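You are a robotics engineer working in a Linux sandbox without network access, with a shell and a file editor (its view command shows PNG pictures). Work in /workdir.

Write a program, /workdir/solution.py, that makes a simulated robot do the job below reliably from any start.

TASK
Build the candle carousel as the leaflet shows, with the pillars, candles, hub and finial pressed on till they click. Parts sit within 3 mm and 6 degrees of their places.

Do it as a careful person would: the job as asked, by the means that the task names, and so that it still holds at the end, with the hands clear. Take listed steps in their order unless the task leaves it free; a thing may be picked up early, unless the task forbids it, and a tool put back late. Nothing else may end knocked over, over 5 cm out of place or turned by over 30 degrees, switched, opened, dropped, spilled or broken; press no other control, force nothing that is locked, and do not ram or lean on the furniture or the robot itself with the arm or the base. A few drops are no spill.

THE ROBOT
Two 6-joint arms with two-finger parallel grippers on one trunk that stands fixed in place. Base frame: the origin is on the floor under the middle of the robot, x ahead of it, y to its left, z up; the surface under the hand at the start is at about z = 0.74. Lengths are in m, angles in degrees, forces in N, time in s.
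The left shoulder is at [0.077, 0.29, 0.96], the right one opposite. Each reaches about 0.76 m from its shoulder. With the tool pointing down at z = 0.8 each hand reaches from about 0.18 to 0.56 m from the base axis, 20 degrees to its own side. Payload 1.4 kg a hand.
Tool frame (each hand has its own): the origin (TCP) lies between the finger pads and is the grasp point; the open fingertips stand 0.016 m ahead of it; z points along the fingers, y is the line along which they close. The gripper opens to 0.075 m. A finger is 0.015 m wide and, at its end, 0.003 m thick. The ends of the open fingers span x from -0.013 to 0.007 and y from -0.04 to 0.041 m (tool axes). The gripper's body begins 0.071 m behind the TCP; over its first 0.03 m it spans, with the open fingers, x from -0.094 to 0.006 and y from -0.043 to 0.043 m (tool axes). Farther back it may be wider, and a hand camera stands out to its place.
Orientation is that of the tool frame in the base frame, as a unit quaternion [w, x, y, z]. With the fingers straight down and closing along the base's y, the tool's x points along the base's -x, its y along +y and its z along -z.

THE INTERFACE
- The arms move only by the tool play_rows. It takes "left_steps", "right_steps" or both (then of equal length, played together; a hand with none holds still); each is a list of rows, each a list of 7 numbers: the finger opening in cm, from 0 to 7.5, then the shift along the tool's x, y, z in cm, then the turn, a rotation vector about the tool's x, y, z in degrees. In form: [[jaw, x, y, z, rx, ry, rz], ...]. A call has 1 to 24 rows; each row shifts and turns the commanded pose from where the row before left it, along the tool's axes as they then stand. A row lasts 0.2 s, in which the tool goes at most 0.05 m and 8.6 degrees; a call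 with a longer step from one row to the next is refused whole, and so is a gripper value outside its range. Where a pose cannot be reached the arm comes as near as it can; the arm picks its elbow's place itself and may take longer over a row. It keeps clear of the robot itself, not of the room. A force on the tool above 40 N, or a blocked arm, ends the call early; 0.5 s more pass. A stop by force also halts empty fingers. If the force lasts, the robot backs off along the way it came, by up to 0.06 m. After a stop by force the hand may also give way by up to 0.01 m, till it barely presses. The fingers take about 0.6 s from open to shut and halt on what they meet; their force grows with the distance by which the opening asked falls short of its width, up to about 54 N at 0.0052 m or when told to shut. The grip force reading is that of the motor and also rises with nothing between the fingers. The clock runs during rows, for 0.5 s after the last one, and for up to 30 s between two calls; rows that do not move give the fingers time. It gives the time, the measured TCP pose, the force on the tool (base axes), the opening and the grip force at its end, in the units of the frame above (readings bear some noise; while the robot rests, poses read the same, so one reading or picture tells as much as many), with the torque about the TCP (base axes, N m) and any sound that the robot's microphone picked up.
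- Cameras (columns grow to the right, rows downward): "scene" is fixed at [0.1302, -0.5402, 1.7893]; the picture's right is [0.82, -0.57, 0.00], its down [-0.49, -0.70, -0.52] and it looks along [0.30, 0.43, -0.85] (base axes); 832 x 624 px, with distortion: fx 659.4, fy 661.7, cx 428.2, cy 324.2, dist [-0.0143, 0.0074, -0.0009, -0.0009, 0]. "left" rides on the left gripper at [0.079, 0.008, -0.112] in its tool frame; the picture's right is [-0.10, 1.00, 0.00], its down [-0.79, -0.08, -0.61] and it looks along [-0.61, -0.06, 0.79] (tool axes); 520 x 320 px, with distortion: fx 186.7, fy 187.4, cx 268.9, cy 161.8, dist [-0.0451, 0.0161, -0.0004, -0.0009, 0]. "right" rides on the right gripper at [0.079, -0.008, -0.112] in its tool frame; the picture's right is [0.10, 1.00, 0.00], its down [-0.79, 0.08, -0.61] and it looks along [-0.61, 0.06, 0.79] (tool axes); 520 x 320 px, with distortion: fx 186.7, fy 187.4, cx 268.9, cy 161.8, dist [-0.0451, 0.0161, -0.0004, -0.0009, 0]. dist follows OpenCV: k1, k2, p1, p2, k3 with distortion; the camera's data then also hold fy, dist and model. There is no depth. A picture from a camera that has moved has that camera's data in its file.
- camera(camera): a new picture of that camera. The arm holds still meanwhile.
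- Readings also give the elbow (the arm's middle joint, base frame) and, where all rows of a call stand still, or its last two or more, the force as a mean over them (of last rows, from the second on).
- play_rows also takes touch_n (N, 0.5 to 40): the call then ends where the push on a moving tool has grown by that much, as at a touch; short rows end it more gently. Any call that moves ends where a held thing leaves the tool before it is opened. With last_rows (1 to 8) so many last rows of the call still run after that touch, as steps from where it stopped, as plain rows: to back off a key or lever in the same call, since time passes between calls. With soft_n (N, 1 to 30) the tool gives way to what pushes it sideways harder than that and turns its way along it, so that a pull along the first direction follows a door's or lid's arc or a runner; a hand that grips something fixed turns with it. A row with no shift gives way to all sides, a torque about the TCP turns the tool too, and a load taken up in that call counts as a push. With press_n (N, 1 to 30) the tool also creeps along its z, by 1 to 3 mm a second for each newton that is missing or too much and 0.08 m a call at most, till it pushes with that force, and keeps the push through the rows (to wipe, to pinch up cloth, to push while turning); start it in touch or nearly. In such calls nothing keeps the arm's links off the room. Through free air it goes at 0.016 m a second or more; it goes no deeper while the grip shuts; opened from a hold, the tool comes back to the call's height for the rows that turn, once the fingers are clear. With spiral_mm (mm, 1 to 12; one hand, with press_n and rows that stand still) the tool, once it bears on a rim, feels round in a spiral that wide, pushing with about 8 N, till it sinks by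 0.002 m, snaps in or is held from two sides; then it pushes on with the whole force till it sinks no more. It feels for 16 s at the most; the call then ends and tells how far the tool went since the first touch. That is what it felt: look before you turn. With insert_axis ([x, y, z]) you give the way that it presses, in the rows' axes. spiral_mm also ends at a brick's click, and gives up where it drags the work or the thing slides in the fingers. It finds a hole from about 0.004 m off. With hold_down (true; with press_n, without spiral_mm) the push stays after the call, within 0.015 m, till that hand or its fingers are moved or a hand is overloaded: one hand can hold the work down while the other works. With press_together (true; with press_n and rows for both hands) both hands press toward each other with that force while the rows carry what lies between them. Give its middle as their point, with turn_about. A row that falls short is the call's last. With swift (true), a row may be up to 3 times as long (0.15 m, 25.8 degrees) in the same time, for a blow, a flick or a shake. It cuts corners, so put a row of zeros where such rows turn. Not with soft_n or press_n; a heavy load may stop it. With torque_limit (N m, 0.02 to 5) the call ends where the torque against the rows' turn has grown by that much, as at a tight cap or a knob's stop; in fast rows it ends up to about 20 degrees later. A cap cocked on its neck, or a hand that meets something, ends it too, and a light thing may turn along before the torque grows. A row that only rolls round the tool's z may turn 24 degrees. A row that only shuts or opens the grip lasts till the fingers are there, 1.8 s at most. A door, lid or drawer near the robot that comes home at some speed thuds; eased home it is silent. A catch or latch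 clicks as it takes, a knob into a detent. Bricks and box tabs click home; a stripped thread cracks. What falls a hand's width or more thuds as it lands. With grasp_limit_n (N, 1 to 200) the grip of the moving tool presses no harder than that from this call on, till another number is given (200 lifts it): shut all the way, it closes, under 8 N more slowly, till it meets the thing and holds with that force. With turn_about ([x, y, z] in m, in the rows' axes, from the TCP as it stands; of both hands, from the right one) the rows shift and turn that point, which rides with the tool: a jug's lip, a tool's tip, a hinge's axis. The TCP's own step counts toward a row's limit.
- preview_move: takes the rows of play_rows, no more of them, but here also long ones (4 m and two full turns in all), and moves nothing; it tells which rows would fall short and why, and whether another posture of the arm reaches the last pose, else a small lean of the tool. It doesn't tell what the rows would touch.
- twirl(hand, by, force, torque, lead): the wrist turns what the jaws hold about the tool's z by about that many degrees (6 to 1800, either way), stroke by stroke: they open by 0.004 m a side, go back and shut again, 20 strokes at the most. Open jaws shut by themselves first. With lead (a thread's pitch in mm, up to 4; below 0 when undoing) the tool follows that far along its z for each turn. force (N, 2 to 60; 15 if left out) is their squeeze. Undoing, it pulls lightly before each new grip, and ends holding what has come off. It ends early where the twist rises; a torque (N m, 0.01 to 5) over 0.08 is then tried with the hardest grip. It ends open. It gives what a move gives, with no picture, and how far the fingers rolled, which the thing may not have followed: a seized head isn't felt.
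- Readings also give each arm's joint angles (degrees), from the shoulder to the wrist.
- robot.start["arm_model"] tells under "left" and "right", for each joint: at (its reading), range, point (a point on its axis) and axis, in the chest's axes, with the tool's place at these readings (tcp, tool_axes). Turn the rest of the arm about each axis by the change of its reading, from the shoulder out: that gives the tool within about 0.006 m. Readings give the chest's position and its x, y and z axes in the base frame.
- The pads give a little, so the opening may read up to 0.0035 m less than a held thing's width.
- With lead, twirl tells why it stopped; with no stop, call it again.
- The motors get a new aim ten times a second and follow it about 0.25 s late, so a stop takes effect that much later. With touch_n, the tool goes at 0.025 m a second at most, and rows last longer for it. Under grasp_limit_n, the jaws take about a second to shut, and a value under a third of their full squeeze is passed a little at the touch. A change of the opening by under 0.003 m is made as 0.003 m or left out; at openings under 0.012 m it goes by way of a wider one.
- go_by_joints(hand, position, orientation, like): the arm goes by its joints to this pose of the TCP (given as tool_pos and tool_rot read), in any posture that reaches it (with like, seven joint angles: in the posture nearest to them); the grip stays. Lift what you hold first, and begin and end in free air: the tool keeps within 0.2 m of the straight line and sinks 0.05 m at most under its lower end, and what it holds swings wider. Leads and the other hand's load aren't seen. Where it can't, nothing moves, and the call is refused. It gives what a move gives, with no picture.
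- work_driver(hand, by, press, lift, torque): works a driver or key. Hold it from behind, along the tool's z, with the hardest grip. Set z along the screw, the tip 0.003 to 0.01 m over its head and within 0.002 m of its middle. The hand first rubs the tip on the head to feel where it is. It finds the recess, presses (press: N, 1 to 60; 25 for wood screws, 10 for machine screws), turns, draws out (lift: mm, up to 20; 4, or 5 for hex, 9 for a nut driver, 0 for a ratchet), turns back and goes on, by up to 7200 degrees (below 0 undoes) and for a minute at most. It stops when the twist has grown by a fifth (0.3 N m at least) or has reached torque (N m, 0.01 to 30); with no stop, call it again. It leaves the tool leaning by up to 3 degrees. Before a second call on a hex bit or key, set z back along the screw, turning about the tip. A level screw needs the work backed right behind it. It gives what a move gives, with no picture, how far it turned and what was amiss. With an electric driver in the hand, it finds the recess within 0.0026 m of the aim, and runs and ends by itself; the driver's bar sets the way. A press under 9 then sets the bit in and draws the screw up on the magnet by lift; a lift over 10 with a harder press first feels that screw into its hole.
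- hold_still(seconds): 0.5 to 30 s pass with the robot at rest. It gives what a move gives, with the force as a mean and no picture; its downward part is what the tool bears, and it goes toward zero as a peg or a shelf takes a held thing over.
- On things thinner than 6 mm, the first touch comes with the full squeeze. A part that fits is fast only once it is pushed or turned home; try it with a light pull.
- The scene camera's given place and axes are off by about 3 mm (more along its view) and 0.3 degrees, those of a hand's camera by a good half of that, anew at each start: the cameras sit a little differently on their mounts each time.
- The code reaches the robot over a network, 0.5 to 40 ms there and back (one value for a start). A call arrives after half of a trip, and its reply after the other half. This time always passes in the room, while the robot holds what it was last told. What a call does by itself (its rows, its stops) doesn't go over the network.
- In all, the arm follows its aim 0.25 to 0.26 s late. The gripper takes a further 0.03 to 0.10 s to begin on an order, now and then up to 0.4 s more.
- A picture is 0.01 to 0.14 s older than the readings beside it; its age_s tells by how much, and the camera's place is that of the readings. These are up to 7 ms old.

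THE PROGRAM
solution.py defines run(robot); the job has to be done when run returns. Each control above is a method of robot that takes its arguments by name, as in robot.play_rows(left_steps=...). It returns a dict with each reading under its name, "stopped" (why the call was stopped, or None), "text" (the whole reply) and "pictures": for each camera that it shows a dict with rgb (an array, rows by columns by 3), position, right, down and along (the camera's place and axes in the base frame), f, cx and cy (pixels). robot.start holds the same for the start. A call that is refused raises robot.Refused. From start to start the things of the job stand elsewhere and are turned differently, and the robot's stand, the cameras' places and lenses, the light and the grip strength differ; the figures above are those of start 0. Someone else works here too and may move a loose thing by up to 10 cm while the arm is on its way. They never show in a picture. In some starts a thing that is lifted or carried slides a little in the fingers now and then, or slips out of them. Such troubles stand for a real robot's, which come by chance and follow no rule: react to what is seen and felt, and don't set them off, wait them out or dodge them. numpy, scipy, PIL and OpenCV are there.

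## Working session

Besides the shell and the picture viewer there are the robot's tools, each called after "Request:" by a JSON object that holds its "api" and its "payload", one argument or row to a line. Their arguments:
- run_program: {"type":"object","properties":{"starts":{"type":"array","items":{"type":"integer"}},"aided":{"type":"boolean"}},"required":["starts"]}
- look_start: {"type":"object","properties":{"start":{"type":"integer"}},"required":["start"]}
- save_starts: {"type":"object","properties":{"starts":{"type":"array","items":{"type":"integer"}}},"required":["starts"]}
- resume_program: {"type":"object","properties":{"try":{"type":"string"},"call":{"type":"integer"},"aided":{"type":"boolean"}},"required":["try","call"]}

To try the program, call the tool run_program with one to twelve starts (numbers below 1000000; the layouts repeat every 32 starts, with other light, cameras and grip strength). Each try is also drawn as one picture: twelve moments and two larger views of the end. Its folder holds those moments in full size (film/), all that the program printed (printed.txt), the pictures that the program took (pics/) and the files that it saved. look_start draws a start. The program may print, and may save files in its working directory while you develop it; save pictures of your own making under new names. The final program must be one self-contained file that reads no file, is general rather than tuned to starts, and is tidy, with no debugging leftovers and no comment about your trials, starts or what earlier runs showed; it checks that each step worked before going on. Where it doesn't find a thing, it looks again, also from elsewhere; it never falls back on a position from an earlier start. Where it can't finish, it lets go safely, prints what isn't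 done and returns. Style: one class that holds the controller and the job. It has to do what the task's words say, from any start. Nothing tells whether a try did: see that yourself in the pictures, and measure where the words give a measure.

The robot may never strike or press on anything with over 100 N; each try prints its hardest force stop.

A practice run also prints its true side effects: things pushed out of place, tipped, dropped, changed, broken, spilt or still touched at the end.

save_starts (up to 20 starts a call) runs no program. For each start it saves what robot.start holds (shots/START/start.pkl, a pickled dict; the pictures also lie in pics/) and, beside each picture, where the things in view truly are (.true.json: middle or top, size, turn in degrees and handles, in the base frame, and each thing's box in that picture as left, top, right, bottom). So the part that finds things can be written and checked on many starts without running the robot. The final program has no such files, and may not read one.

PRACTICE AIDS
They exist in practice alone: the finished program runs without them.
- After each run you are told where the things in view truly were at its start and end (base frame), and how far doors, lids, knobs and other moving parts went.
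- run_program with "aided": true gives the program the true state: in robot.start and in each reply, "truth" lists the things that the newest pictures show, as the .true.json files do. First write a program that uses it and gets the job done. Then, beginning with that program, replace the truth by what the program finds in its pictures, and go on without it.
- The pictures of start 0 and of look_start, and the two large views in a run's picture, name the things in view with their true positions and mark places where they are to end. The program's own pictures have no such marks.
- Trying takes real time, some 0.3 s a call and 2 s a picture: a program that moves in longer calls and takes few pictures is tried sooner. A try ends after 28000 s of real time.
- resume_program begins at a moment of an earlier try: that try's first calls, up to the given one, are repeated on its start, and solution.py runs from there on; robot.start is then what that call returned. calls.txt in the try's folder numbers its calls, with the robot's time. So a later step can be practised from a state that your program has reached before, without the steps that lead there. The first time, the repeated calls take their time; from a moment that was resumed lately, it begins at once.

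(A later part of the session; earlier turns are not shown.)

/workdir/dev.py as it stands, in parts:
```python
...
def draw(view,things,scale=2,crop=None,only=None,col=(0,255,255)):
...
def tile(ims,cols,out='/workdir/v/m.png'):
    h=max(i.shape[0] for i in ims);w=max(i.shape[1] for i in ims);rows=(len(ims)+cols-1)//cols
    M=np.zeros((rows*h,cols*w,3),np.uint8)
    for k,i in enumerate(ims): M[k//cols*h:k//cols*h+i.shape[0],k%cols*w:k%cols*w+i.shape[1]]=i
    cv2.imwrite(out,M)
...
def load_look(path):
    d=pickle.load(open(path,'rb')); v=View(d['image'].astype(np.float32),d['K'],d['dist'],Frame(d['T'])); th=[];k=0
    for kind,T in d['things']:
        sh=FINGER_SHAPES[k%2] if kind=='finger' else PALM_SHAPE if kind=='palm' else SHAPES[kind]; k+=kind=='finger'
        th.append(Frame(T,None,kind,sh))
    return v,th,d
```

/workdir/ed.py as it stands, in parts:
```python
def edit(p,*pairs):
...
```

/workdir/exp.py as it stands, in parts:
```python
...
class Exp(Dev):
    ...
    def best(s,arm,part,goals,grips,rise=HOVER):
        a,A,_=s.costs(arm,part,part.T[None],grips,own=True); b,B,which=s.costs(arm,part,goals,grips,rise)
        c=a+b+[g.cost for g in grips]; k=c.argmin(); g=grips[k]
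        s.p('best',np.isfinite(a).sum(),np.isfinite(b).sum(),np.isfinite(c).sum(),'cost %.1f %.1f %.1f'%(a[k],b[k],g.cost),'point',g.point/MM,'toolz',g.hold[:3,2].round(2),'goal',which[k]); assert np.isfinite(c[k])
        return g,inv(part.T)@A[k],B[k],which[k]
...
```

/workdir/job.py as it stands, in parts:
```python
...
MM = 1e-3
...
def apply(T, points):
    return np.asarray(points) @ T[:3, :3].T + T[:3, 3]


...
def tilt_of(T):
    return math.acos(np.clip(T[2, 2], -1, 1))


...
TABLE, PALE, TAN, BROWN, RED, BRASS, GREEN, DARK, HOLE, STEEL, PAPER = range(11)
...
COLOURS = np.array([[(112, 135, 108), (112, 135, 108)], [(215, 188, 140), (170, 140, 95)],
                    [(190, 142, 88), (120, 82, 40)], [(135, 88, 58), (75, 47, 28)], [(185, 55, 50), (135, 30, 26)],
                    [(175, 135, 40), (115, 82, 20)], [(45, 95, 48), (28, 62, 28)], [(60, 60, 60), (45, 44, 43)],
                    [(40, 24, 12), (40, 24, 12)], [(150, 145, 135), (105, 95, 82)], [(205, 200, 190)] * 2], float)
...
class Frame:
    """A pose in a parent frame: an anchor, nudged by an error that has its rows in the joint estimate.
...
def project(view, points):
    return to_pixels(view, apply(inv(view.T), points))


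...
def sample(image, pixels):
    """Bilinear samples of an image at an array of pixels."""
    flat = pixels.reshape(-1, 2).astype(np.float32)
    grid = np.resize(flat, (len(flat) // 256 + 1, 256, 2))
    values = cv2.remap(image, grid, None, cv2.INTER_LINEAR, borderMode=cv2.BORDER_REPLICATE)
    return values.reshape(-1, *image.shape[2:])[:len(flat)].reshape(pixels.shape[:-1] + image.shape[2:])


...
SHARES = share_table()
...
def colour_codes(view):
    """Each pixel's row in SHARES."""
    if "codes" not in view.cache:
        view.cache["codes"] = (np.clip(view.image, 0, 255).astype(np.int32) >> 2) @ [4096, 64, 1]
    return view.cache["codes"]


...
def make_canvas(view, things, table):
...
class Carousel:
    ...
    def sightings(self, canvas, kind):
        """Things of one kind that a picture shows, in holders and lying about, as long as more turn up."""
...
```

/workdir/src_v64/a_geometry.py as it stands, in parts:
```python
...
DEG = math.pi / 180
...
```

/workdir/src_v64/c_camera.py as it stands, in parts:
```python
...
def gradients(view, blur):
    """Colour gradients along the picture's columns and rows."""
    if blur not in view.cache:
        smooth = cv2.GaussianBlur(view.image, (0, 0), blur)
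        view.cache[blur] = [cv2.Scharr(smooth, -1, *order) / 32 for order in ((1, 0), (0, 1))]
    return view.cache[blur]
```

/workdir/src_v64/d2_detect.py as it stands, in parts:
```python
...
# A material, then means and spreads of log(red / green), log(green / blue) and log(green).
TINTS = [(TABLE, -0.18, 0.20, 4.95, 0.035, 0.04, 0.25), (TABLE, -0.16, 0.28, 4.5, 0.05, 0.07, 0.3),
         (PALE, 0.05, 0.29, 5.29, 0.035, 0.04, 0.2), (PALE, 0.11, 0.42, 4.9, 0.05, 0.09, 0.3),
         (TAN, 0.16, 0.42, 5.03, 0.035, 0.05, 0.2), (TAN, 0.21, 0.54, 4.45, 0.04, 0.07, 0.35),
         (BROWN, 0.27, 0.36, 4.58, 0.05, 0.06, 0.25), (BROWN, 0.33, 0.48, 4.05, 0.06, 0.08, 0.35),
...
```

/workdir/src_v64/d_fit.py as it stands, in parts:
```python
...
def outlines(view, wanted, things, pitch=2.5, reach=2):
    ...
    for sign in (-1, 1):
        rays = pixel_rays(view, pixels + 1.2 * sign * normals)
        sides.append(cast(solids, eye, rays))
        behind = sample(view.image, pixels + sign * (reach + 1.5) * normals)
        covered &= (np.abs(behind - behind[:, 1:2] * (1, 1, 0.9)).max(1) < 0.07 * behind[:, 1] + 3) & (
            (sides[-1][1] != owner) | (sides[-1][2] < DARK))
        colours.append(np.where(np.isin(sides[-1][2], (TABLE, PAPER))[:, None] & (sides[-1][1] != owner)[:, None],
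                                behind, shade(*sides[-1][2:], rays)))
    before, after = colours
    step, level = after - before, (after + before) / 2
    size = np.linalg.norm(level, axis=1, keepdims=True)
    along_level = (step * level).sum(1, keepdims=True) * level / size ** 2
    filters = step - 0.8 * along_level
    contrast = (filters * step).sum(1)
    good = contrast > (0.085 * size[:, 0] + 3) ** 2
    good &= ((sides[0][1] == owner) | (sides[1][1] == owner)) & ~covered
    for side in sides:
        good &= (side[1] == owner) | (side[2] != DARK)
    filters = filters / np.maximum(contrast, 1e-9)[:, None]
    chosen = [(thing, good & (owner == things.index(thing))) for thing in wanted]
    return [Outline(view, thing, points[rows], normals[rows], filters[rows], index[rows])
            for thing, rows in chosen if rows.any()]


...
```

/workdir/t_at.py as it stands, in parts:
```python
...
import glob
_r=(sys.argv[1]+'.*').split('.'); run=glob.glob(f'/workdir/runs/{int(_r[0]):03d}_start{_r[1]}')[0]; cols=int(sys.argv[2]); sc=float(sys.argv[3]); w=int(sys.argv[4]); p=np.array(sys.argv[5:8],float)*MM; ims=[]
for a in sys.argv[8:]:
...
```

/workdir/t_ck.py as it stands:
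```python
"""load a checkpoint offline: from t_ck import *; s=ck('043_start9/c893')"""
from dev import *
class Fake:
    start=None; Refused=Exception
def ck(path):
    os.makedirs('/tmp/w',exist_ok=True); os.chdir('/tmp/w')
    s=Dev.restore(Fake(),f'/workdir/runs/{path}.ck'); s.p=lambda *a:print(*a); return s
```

```bash
cd /workdir && cat > t_cls.py <<'E'
"""t_cls.py RUN.START x y z width n... : raw | class map about a point"""
from dev import *
import glob
_r=(sys.argv[1]+'.*').split('.'); run=glob.glob(f'/workdir/runs/{int(_r[0]):03d}_start{_r[1]}')[0]; p=np.array(sys.argv[2:5],float)*MM; w=int(sys.argv[5]); ims=[]
for a in sys.argv[6:]:
    v,th,d=load_look(f'{run}/looks/{int(a):03d}.pkl'); c=(*project(v,p),w)
    raw=v.image.copy(); sh=SHARES[colour_codes(v)]
    v.image=np.clip(raw*2,0,255); ims.append(draw(v,th,3,c,only=[])); cv2.putText(ims[-1],a,(3,14),0,.5,(255,255,255))
    v.image=255*np.stack([sh[...,DARK],sh[...,GREEN],sh[...,TABLE]],-1); ims.append(draw(v,th,3,c,only=[]))
tile(ims,6)
E
python3 t_cls.py 64.213 190 -330 752 110 19 22 23 24 75 103 104 105 27; python3 - <<'E'
from dev import *
for n,pts in ((104,[(185,-372,760),(200,-372,756),(185,-420,740),(190,-330,740),(215,-372,740)]),(105,[(185,-372,760),(190,-279,765),(180,-325,740)]),(24,[(175,-376,762),(180,-279,765),(180,-325,740),(180,-430,740)]),(22,[(185,-279,765),(180,-200,740),(180,-325,740)]),(27,[(185,-376,760),(195,-279,765),(261,-331,770),(200,-325,740),(210,-200,740)])):
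    v,th,d=load_look(f'/workdir/runs/064_start213/looks/{n:03d}.pkl')
    for p in pts:
        u=project(v,np.array(p)*MM).round().astype(int); c=v.image[u[1]-1:u[1]+2,u[0]-1:u[0]+2].reshape(-1,3).mean(0); r,g,b=np.log(c+8)
        print(n,p,c,'%.2f %.2f %.2f'%(r-g,g-b,g))
E
```

```text
104 (185, -372, 760) [26.7 40.2 23.9] -0.33 0.41 3.88
104 (200, -372, 756) [20.3 30.8 17.7] -0.31 0.41 3.66
104 (185, -420, 740) [47.3 58.9 42.2] -0.19 0.29 4.20
104 (190, -330, 740) [49.7 64.9 50.4] -0.23 0.22 4.29
104 (215, -372, 740) [17.6 21.4 12.3] -0.14 0.37 3.38
105 (185, -372, 760) [64.7 83.7 62.2] -0.23 0.27 4.52
105 (190, -279, 765) [29.  56.3 29.3] -0.55 0.54 4.16
105 (180, -325, 740) [50.9 68.7 53.9] -0.26 0.21 4.34
24 (175, -376, 762) [26.9 52.  27.4] -0.54 0.53 4.09
24 (180, -279, 765) [37.  54.6 29.1] -0.33 0.52 4.14
24 (180, -325, 740) [46.7 52.4 36. ] -0.10 0.32 4.10
24 (180, -430, 740) [50.1 63.8 45.7] -0.21 0.29 4.27
22 (185, -279, 765) [22.8 43.3 23.4] -0.51 0.49 3.94
22 (180, -200, 740) [37.2 48.7 36.3] -0.23 0.25 4.04
22 (180, -325, 740) [47.2 62.  48.6] -0.24 0.21 4.25
27 (185, -376, 760) [24.4 42.2 22.3] -0.44 0.50 3.92
27 (195, -279, 765) [34.4 58.6 34.6] -0.45 0.45 4.20
27 (261, -331, 770) [39.8 71.8 39.6] -0.51 0.52 4.38
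27 (200, -325, 740) [45.1 57.6 44.4] -0.21 0.22 4.18
27 (210, -200, 740) [92.6 76.8 45.9] 0.17 0.45 4.44
```

View /workdir/v/m.png

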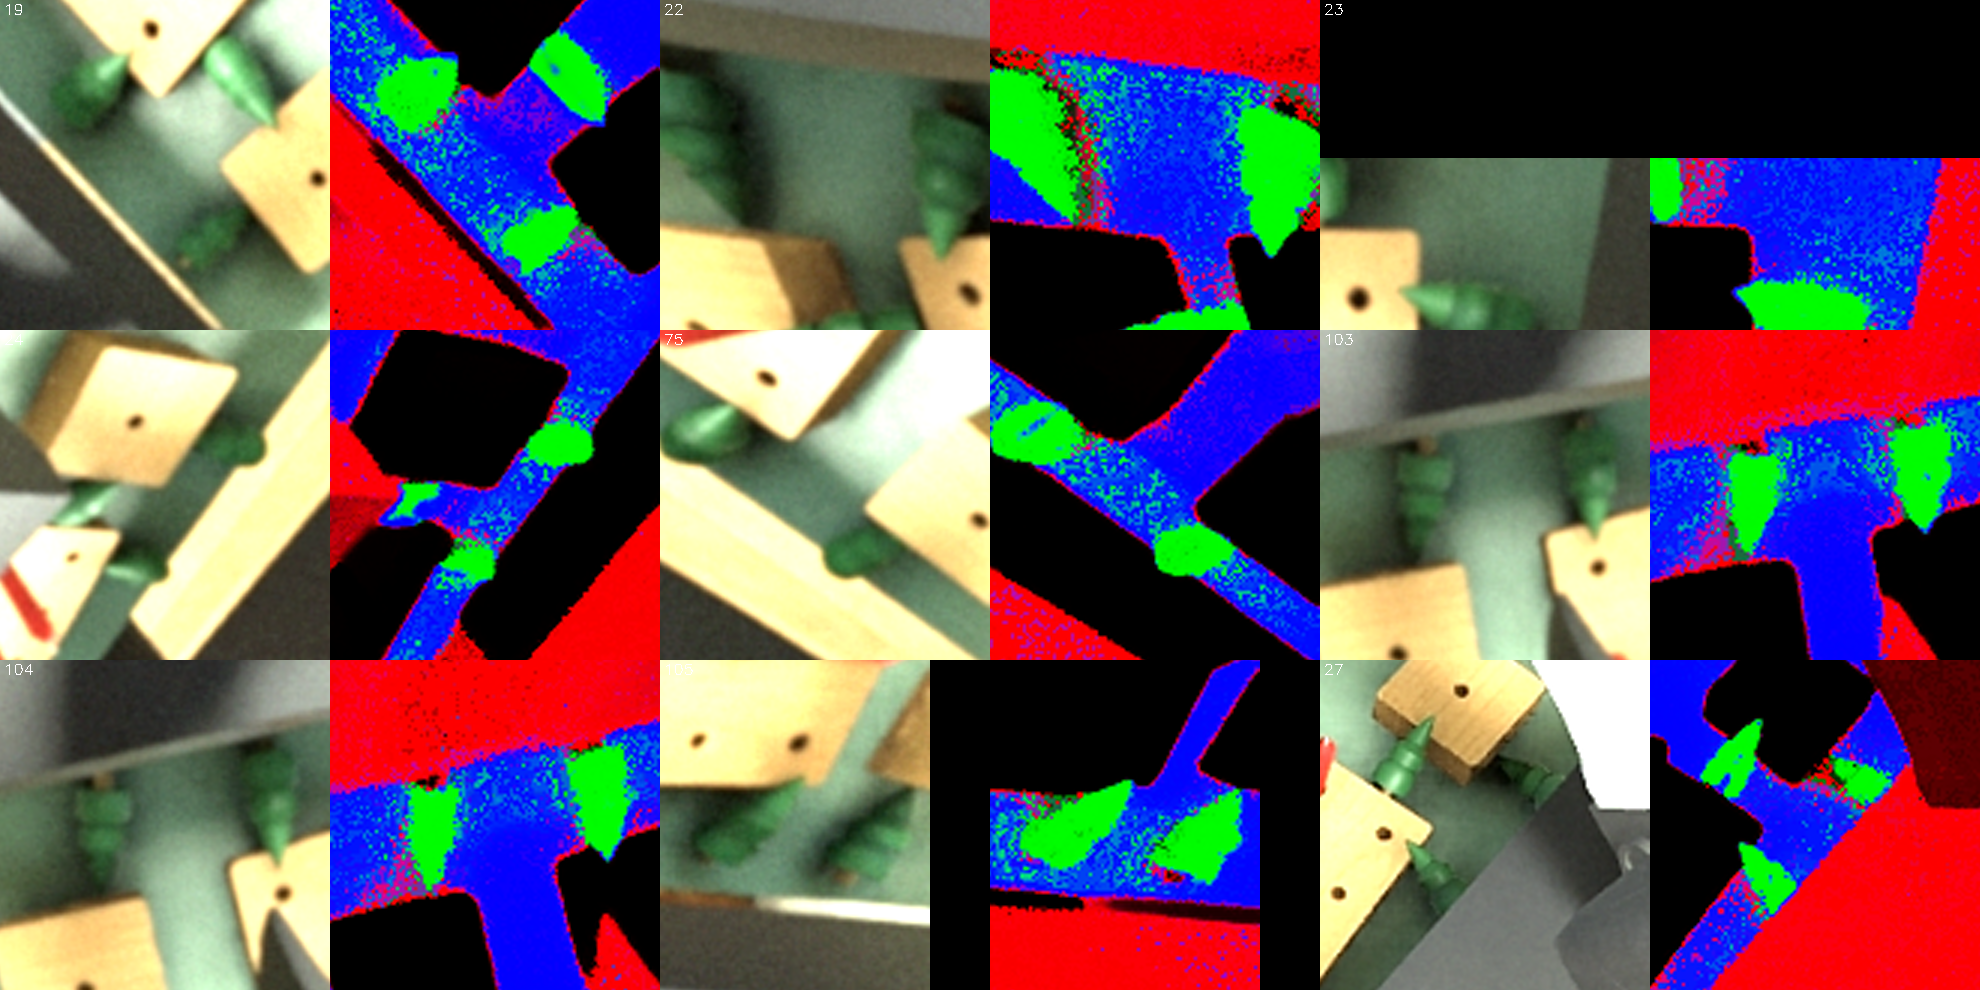

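```bash
cd /workdir && export OMP_NUM_THREADS=1 && grep -n "COLOURS" -A4 src/b_shapes.py | head -20; cat > t_tree.py <<'E'
"""sight the trees of layout 21 in stored looks"""
from t_ck import *
s=ck('064_start213/c285'); s.p=lambda *a:None; s.fallen=set()
TR={'A':(258,-330,763),'B':(186,-377,751),'C':(192,-278,759)}
for n in map(int,sys.argv[1:]):
    v,th,d=load_look(f'/workdir/runs/064_start213/looks/{n:03d}.pkl')
    s.things=[t for t in th if t.kind not in('finger','palm') and not(t.kind=='tree' and t.T[0,3]<.3)]
    extra_=[t for t in s.robot_parts if t.kind=='trunk']
    s.robot_parts=[t for t in th if t.kind in('finger','palm')]+extra_
    s.tried=[]; canvas=make_canvas(v,s.things+s.robot_parts,s.table); out=[]
    for one in s.sightings(canvas,'tree'):
        m=apply(one.T,[0,0,.0315])/MM; k=min(TR,key=lambda k:np.linalg.norm(m-TR[k]))
        out.append('%s %.2f tilt %.0f err %s'%(k,one.share,tilt_of(one.T)/DEG,(m-TR[k]).round(0)))
        if len(out)>3: break
    print(n,' | '.join(out))
E
python3 t_tree.py 12 19 20 22 23 24 27 34 67 68 69 70 71 75 103 104 105 106
```

```text
7:COLOURS = np.array([[(112, 135, 108), (112, 135, 108)], [(215, 188, 140), (170, 140, 95)],
8-                    [(190, 142, 88), (120, 82, 40)], [(135, 88, 58), (75, 47, 28)], [(185, 55, 50), (135, 30, 26)],
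9-                    [(175, 135, 40), (115, 82, 20)], [(45, 95, 48), (28, 62, 28)], [(60, 60, 60), (45, 44, 43)],
10-                    [(40, 24, 12), (40, 24, 12)], [(150, 145, 135), (105, 95, 82)], [(205, 200, 190)] * 2], float)
11-
12 A 0.85 tilt 57 err [-0.  3. -2.]
19 A 0.97 tilt 62 err [-0.  2.  0.]
20 
22 
23 
24 
27 A 0.98 tilt 56 err [-0.  3. -1.]
34 A 0.74 tilt 60 err [-0.  3. -2.]
67 
68 
69 
70 
71 
75 
103 
104 
105 C 0.77 tilt 60 err [2. 5. 2.] | B 0.70 tilt 96 err [ 1. 15. -1.]
106 
```

```bash
cd /workdir && export OMP_NUM_THREADS=1 && cat > /tmp/e3.py <<'E'
import sys; sys.path.insert(0,'/workdir')
from ed import edit
edit('d_fit.py',('''    before, after = colours
''','''    for sign, colour, side, facing in zip((1, -1), colours, sides, sides[::-1]):
        shaded = (side[2] == GREEN) & (facing[2] == TABLE)
        beside = pixels[shaded] + sign * np.multiply.outer([reach + 1.5, reach + 7], normals[shaded])
        colour[shaded] *= np.clip(sample(view.image, beside)[..., 1:2].max(0) / COLOURS[TABLE, 0, 1] + 0.1, 0.4, 1)
    before, after = colours
'''))
E
python3 /tmp/e3.py && python3 build.py && python3 t_tree.py 12 19 20 22 23 24 27 34 67 68 69 70 71 75 103 104 105 106
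```

```text
12 A 0.81 tilt 57 err [-0.  3. -2.]
19 A 0.99 tilt 62 err [-0.  3. -0.] | C 0.80 tilt 0 err [-9. -0. 13.] | B 0.75 tilt 62 err [ 6.  4. 12.]
20 B 0.71 tilt 95 err [-1.  2.  1.]
22 C 0.71 tilt 66 err [ 1.  2. -0.] | B 0.73 tilt 98 err [0. 1. 0.]
23 C 0.78 tilt 63 err [1. 3. 3.]
24 
27 
34 A 0.85 tilt 58 err [-0.  3. -2.]
67 
68 
69 
70 
71 
75 B 0.80 tilt 66 err [ 7. 12. 13.]
103 
104 C 0.73 tilt 60 err [-8. -4.  4.]
105 C 0.88 tilt 63 err [-1.  8.  2.] | B 0.71 tilt 99 err [ 2. 17.  1.]
106 
```

```bash
cd /workdir && export OMP_NUM_THREADS=1 && cat > t_tree2.py <<'E'
from t_ck import *
s=ck('064_start213/c285'); s.p=lambda *a:None; s.fallen=set()
TR={'A':(258,-330,763),'B':(186,-377,751),'C':(192,-278,759)}
ims=[]
for n in map(int,sys.argv[1:]):
    v,th,d=load_look(f'/workdir/runs/064_start213/looks/{n:03d}.pkl')
    s.things=[t for t in th if t.kind not in('finger','palm') and not(t.kind=='tree' and t.T[0,3]<.3)]
    s.robot_parts=[t for t in th if t.kind in('finger','palm')]+[t for t in s.robot_parts if t.kind=='trunk']
    s.tried=[]; canvas=make_canvas(v,s.things+s.robot_parts,s.table)
    list(itertools.islice(s.sightings(canvas,'tree'),4)); print('look',n,s.table.ravel()/MM); best={}
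    for kind,share,count,ga,gs,area,h,T in s.tried:
        m=apply(T,[0,0,.0315])/MM; k=min(TR,key=lambda k:np.linalg.norm(m-TR[k]))
        key=(k,round(tilt_of(T)/DEG/30))
        if np.linalg.norm(m-TR[k])<30 and share+.6*max(gs-.45,0)>best.get(key,(0,))[0]: best[key]=(share+.6*max(gs-.45,0),share,count,ga,gs,area,T,m-TR[k])
    for key,(tot,share,count,ga,gs,area,T,e) in sorted(best.items()):
        print('  ',key[0],'tilt %.0f tot %.2f share %.2f/%d gain/area %.2f gain/size %.2f area %.0f'%(tilt_of(T)/DEG,tot,share,count,ga,gs,area),e.round(0))
    tr=[Frame(max((b for kk,b in best.items() if kk[0]==k),key=lambda b:b[0])[6],None,'tree',SHAPES['tree']) for k in TR if any(kk[0]==k for kk in best)]
    v.image=np.clip(v.image*1.8,0,255)
    ims.append(draw(v,s.things+tr,4,(*project(v,np.array([.19,-.33,.75])),130),only=tr)); cv2.putText(ims[-1],str(n),(3,14),0,.5,(255,255,255))
tile(ims,3)
E
python3 t_tree2.py 19 22 68 71 103 104
```

```text
look 19 [ 140. -695.  880.  695.]
   A tilt 1 tot 0.66 share 0.46/40 gain/area 0.79 gain/size 0.79 area 339 [-0. 16.  9.]
   A tilt 63 tot 1.00 share 0.80/34 gain/area 0.79 gain/size 0.79 area 440 [-0.  2.  1.]
   A tilt 94 tot 0.58 share 0.47/32 gain/area 0.63 gain/size 0.63 area 425 [ -2.   6. -10.]
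   B tilt 0 tot 0.71 share 0.45/46 gain/area 0.91 gain/size 0.88 area 249 [-4.  5. 21.]
   B tilt 62 tot 0.67 share 0.41/29 gain/area 0.89 gain/size 0.89 area 280 [ 5.  4. 12.]
   B tilt 98 tot 0.69 share 0.42/27 gain/area 0.90 gain/size 0.90 area 286 [1. 2. 1.]
   C tilt 0 tot 0.72 share 0.45/54 gain/area 0.93 gain/size 0.90 area 379 [-9. -1. 13.]
   C tilt 65 tot 0.91 share 0.62/38 gain/area 0.93 gain/size 0.93 area 430 [ 2. -0.  4.]
   C tilt 95 tot 0.66 share 0.42/33 gain/area 0.86 gain/size 0.86 area 430 [-1.  3. -8.]
look 22 [ 140. -695.  880.  695.]
   A tilt 0 tot 0.44 share 0.26/80 gain/area 0.75 gain/size 0.75 area 850 [-4.  6.  9.]
   A tilt 57 tot 0.58 share 0.41/62 gain/area 0.73 gain/size 0.73 area 798 [ 1. -1. -0.]
   B tilt 60 tot 0.69 share 0.51/45 gain/area 0.69 gain/size 0.74 area 1233 [ 4. 20. 12.]
   B tilt 92 tot 0.65 share 0.45/43 gain/area 0.67 gain/size 0.79 area 1194 [ 2.  5. -0.]
   C tilt 60 tot 0.64 share 0.48/48 gain/area 0.71 gain/size 0.71 area 1009 [-15.   9.   4.]
   C tilt 96 tot 0.65 share 0.40/82 gain/area 0.86 gain/size 0.86 area 960 [-0. -5. -8.]
look 68 [ 140. -695.  880.  695.]
   B tilt 0 tot 0.57 share 0.40/37 gain/area 0.74 gain/size 0.74 area 319 [-4.  7. 21.]
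   B tilt 60 tot 0.51 share 0.38/29 gain/area 0.66 gain/size 0.66 area 436 [ 4.  6. 12.]
   B tilt 97 tot 0.47 share 0.39/39 gain/area 0.59 gain/size 0.59 area 411 [ 4.  8. -0.]
   C tilt 59 tot 0.51 share 0.38/35 gain/area 0.67 gain/size 0.67 area 478 [-5. -2.  4.]
   C tilt 96 tot 0.45 share 0.32/29 gain/area 0.67 gain/size 0.67 area 454 [-4.  4. -8.]
look 71 [ 140. -695.  880.  695.]
   B tilt 0 tot 0.64 share 0.40/34 gain/area 0.85 gain/size 0.85 area 321 [-7. 11. 21.]
   B tilt 60 tot 0.68 share 0.51/37 gain/area 0.73 gain/size 0.73 area 444 [ 0.  8. 12.]
   B tilt 101 tot 0.55 share 0.36/48 gain/area 0.77 gain/size 0.77 area 414 [-0. 12. -1.]
   C tilt 0 tot 0.59 share 0.50/41 gain/area 0.52 gain/size 0.60 area 361 [-19.  -5.  13.]
   C tilt 60 tot 0.94 share 0.78/22 gain/area 0.45 gain/size 0.72 area 414 [-7. -9.  4.]
look 103 [ 140. -695.  880.  695.]
   B tilt 0 tot 0.61 share 0.43/35 gain/area 0.74 gain/size 0.74 area 326 [-11.  14.  20.]
   B tilt 60 tot 0.61 share 0.43/37 gain/area 0.76 gain/size 0.76 area 452 [ 4. 10. 12.]
   B tilt 95 tot 0.49 share 0.34/46 gain/area 0.70 gain/size 0.70 area 423 [-0. 13. -0.]
   C tilt 60 tot 0.49 share 0.36/41 gain/area 0.66 gain/size 0.66 area 490 [ 0. -8.  8.]
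   C tilt 94 tot 0.61 share 0.37/47 gain/area 0.85 gain/size 0.85 area 456 [-2.  2. -6.]
look 104 [ 140. -695.  880.  695.]
   B tilt 0 tot 0.55 share 0.41/32 gain/area 0.69 gain/size 0.69 area 318 [-2. 18. 20.]
   B tilt 60 tot 0.52 share 0.42/38 gain/area 0.61 gain/size 0.61 area 455 [ 5. 15. 12.]
   B tilt 97 tot 0.47 share 0.37/47 gain/area 0.62 gain/size 0.62 area 429 [ 1. 16.  0.]
   C tilt 5 tot 0.28 share 0.28/44 gain/area 0.19 gain/size 0.19 area 343 [11. -3. 11.]
   C tilt 60 tot 0.79 share 0.58/35 gain/area 0.80 gain/size 0.80 area 495 [-8. -1.  3.]
   C tilt 92 tot 0.69 share 0.43/48 gain/area 0.88 gain/size 0.88 area 459 [-3.  2. -6.]
```

View /workdir/v/m.png

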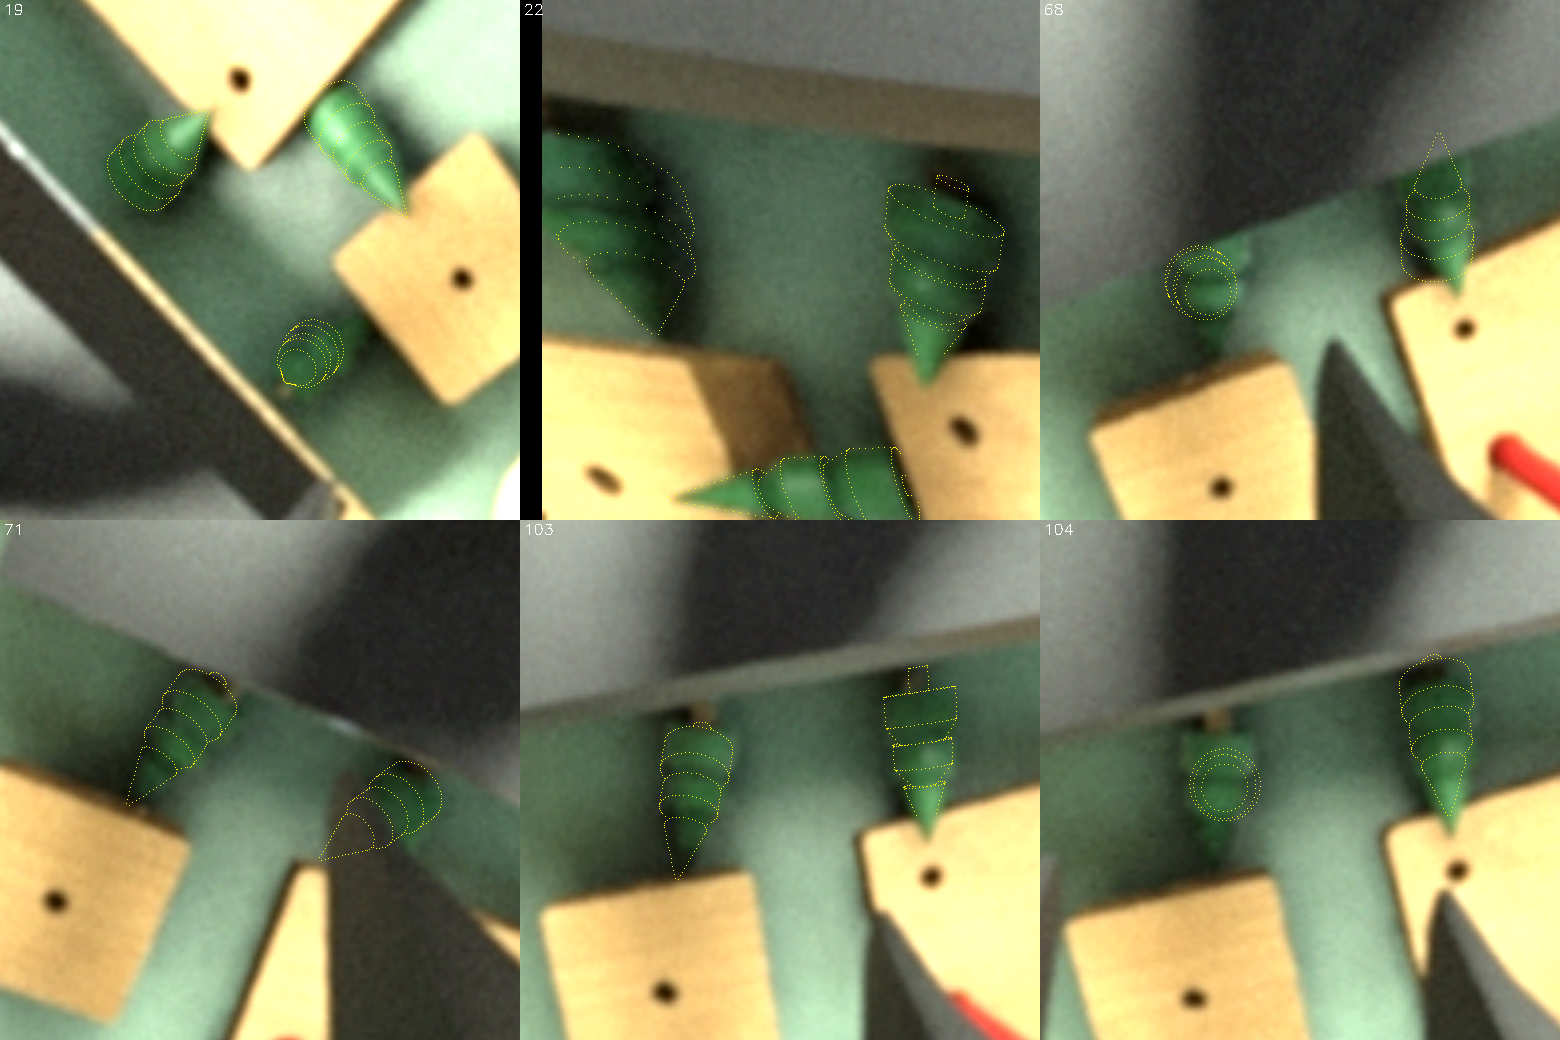

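```bash
cd /workdir && export OMP_NUM_THREADS=1 && cp src/d_fit.py /tmp/d_fit_a.py && cat > /tmp/e4.py <<'E'
import sys; sys.path.insert(0,'/workdir')
from ed import edit
edit('d_fit.py',(('    for sign, colour, side, facing in zip','    step, level ='),'''    before, after = colours
    light = np.ones((len(index), 1))
    for sign, colour, side, facing in zip((1, -1), colours, sides, sides[::-1]):
        shaded = (side[2] == GREEN) & (facing[2] == TABLE)
        beside = pixels[shaded] + sign * np.multiply.outer([reach + 1.5, reach + 7], normals[shaded])
        light[shaded] = np.clip(sample(view.image, beside)[..., 1:2].max(0) / COLOURS[TABLE, 0, 1] + 0.1, 0.4, 1)
        colour[shaded] *= light[shaded]
'''),('filters = step - 0.8 * along_level','filters = step - np.where(light < 0.8, 1, 0.8) * along_level'))
E
python3 /tmp/e4.py && python3 build.py && python3 t_tree2.py 19 22 68 71 103 104 | grep -v " A "
```

```text
look 19 [ 140. -695.  880.  695.]
   B tilt 0 tot 0.69 share 0.43/38 gain/area 0.91 gain/size 0.88 area 248 [-5.  4. 21.]
   B tilt 61 tot 0.78 share 0.47/32 gain/area 0.96 gain/size 0.96 area 274 [ 4.  1. 12.]
   B tilt 98 tot 0.68 share 0.43/25 gain/area 0.88 gain/size 0.88 area 284 [-1.  1.  0.]
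   C tilt 0 tot 0.77 share 0.49/51 gain/area 0.95 gain/size 0.92 area 379 [-9. -1. 13.]
   C tilt 60 tot 0.91 share 0.63/33 gain/area 0.91 gain/size 0.91 area 415 [1. 1. 4.]
   C tilt 97 tot 0.63 share 0.36/33 gain/area 0.90 gain/size 0.90 area 432 [-1.  2. -8.]
look 22 [ 140. -695.  880.  695.]
   B tilt 60 tot 0.56 share 0.39/43 gain/area 0.70 gain/size 0.73 area 1228 [ 4. 20. 12.]
   B tilt 97 tot 0.68 share 0.45/33 gain/area 0.63 gain/size 0.84 area 1234 [2. 4. 2.]
   C tilt 59 tot 0.68 share 0.41/51 gain/area 0.90 gain/size 0.90 area 1013 [1. 5. 3.]
   C tilt 97 tot 0.66 share 0.42/70 gain/area 0.86 gain/size 0.86 area 958 [-0. -5. -9.]
look 68 [ 140. -695.  880.  695.]
   B tilt 0 tot 0.61 share 0.47/35 gain/area 0.68 gain/size 0.68 area 317 [-4.  7. 20.]
   B tilt 60 tot 0.49 share 0.39/36 gain/area 0.62 gain/size 0.62 area 425 [-6. 12. 12.]
   B tilt 95 tot 0.67 share 0.54/40 gain/area 0.67 gain/size 0.67 area 412 [4. 9. 0.]
   C tilt 60 tot 0.57 share 0.45/32 gain/area 0.64 gain/size 0.64 area 481 [-4. -1.  3.]
   C tilt 96 tot 0.43 share 0.25/45 gain/area 0.73 gain/size 0.73 area 466 [ 6.  4. -7.]
look 71 [ 140. -695.  880.  695.]
   B tilt 60 tot 0.61 share 0.46/37 gain/area 0.71 gain/size 0.71 area 444 [-0.  8. 12.]
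   B tilt 100 tot 0.50 share 0.31/50 gain/area 0.77 gain/size 0.77 area 410 [ 1. 12. -1.]
   C tilt 0 tot 0.47 share 0.35/35 gain/area 0.55 gain/size 0.64 area 356 [-14.   0.  12.]
   C tilt 60 tot 0.49 share 0.35/22 gain/area 0.47 gain/size 0.69 area 422 [-4.  4.  3.]
look 103 [ 140. -695.  880.  695.]
   B tilt 0 tot 0.68 share 0.44/32 gain/area 0.85 gain/size 0.85 area 324 [-7. 18. 21.]
   B tilt 60 tot 0.61 share 0.44/36 gain/area 0.72 gain/size 0.72 area 452 [ 4. 10. 12.]
   B tilt 95 tot 0.51 share 0.34/46 gain/area 0.73 gain/size 0.73 area 423 [ 1. 13.  0.]
   C tilt 58 tot 0.80 share 0.51/38 gain/area 0.93 gain/size 0.93 area 478 [ 1. -2.  5.]
   C tilt 98 tot 0.67 share 0.42/48 gain/area 0.86 gain/size 0.86 area 469 [-1.  1. -3.]
look 104 [ 140. -695.  880.  695.]
   B tilt 0 tot 0.57 share 0.37/27 gain/area 0.78 gain/size 0.78 area 321 [-7. 19. 20.]
   B tilt 60 tot 0.46 share 0.32/37 gain/area 0.68 gain/size 0.68 area 454 [ 6. 13. 12.]
   B tilt 100 tot 0.43 share 0.35/49 gain/area 0.59 gain/size 0.59 area 431 [ 0. 17. -1.]
   C tilt 60 tot 0.87 share 0.61/37 gain/area 0.88 gain/size 0.88 area 492 [-4. -1.  4.]
   C tilt 97 tot 0.72 share 0.45/45 gain/area 0.89 gain/size 0.89 area 456 [-2.  3. -8.]
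```

```bash
cd /workdir && export OMP_NUM_THREADS=1 && cp src_v64/d_fit.py src/d_fit.py && cat > /tmp/e4.py <<'E'
import sys; sys.path.insert(0,'/workdir')
from ed import edit
edit('d_fit.py',
('''    good = contrast > (0.085 * size[:, 0] + 3) ** 2
''','''    greening = np.subtract(sides[1][2] == GREEN, sides[0][2] == GREEN, dtype=float)
    around = sample(view.image, pixels - np.multiply.outer([reach + 1.5, reach + 7], greening[:, None] * normals))
    greening *= around[..., 1].max(0) < 0.7 * COLOURS[TABLE, 0, 1]
    good = (contrast > (0.085 * size[:, 0] + 3) ** 2) | (greening != 0)
'''),
('''    filters = filters / np.maximum(contrast, 1e-9)[:, None]
''','''    filters = np.c_[filters * ((greening == 0) / np.maximum(contrast, 1e-9))[:, None], greening]
'''))
edit('c_camera.py',('''        smooth = cv2.GaussianBlur(view.image, (0, 0), blur)
''','''        smooth = cv2.GaussianBlur(np.dstack([view.image, SHARES[colour_codes(view), GREEN]]), (0, 0), blur)
'''))
edit('d2_detect.py',('''(TABLE, -0.16, 0.28, 4.5, 0.05, 0.07, 0.3),
''','''(TABLE, -0.16, 0.28, 4.5, 0.05, 0.07, 0.3),
         (TABLE, -0.21, 0.26, 4.1, 0.06, 0.07, 0.25),
'''))
E
python3 /tmp/e4.py && python3 build.py && python3 t_tree2.py 19 22 68 71 103 104 | grep -v " A "
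```

```text
look 19 [ 140. -695.  880.  695.]
   B tilt 0 tot 0.55 share 0.31/44 gain/area 0.84 gain/size 0.84 area 245 [-6.  2. 20.]
   B tilt 60 tot 0.92 share 0.67/34 gain/area 0.86 gain/size 0.86 area 273 [ 3.  1. 12.]
   B tilt 97 tot 0.86 share 0.63/27 gain/area 0.83 gain/size 0.83 area 286 [2. 1. 1.]
   C tilt 0 tot 0.60 share 0.33/54 gain/area 0.89 gain/size 0.89 area 376 [-10.   0.  13.]
   C tilt 62 tot 0.85 share 0.60/33 gain/area 0.88 gain/size 0.88 area 427 [-0.  1.  5.]
   C tilt 96 tot 0.65 share 0.43/31 gain/area 0.81 gain/size 0.81 area 428 [-3.  0. -8.]
look 22 [ 140. -695.  880.  695.]
   B tilt 60 tot 0.57 share 0.41/42 gain/area 0.61 gain/size 0.71 area 1213 [ 2. 17. 12.]
   B tilt 99 tot 0.88 share 0.65/42 gain/area 0.60 gain/size 0.83 area 1232 [ 0.  1. -0.]
   C tilt 60 tot 0.89 share 0.73/51 gain/area 0.72 gain/size 0.72 area 1021 [1. 4. 4.]
   C tilt 101 tot 0.58 share 0.44/86 gain/area 0.68 gain/size 0.68 area 958 [-0. -6. -8.]
look 68 [ 140. -695.  880.  695.]
   B tilt 0 tot 0.74 share 0.63/39 gain/area 0.63 gain/size 0.63 area 318 [-3. 12. 20.]
   B tilt 95 tot 0.58 share 0.58/43 gain/area 0.43 gain/size 0.43 area 407 [ 6.  8. -0.]
   C tilt 57 tot 0.55 share 0.51/37 gain/area 0.52 gain/size 0.52 area 477 [-4. -1.  4.]
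   C tilt 96 tot 0.48 share 0.40/51 gain/area 0.58 gain/size 0.58 area 467 [ 6.  3. -7.]
look 71 [ 140. -695.  880.  695.]
   B tilt 0 tot 0.50 share 0.39/38 gain/area 0.63 gain/size 0.63 area 323 [-9. 13. 21.]
   B tilt 60 tot 0.65 share 0.53/34 gain/area 0.66 gain/size 0.66 area 439 [ 4.  9. 11.]
   B tilt 94 tot 0.83 share 0.71/45 gain/area 0.65 gain/size 0.65 area 408 [ 1. 11. -0.]
   C tilt 0 tot 0.54 share 0.49/35 gain/area 0.44 gain/size 0.54 area 364 [-14.  -1.  12.]
   C tilt 60 tot 0.95 share 0.80/20 gain/area 0.40 gain/size 0.70 area 421 [-1. -1.  4.]
   C tilt 93 tot 0.68 share 0.56/36 gain/area 0.43 gain/size 0.64 area 398 [-3.  3. -6.]
look 103 [ 140. -695.  880.  695.]
   B tilt 0 tot 0.67 share 0.56/39 gain/area 0.62 gain/size 0.62 area 325 [-8. 17. 20.]
   B tilt 60 tot 0.69 share 0.62/34 gain/area 0.58 gain/size 0.58 area 453 [ 4. 14. 12.]
   B tilt 96 tot 0.73 share 0.61/50 gain/area 0.64 gain/size 0.64 area 420 [ 1. 15. -1.]
   C tilt 59 tot 0.95 share 0.73/36 gain/area 0.81 gain/size 0.81 area 476 [ 1. -2.  4.]
   C tilt 94 tot 0.70 share 0.55/50 gain/area 0.71 gain/size 0.71 area 460 [-3.  2. -5.]
look 104 [ 140. -695.  880.  695.]
   B tilt 0 tot 0.59 share 0.48/34 gain/area 0.63 gain/size 0.63 area 320 [-2. 15. 20.]
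   B tilt 60 tot 0.56 share 0.50/35 gain/area 0.55 gain/size 0.55 area 455 [ 2. 13. 10.]
   B tilt 95 tot 0.67 share 0.57/49 gain/area 0.62 gain/size 0.62 area 426 [ 1. 14.  0.]
   C tilt 62 tot 0.92 share 0.72/35 gain/area 0.78 gain/size 0.78 area 491 [-1. -1.  4.]
   C tilt 93 tot 0.65 share 0.50/49 gain/area 0.70 gain/size 0.70 area 462 [-5.  2. -7.]
```

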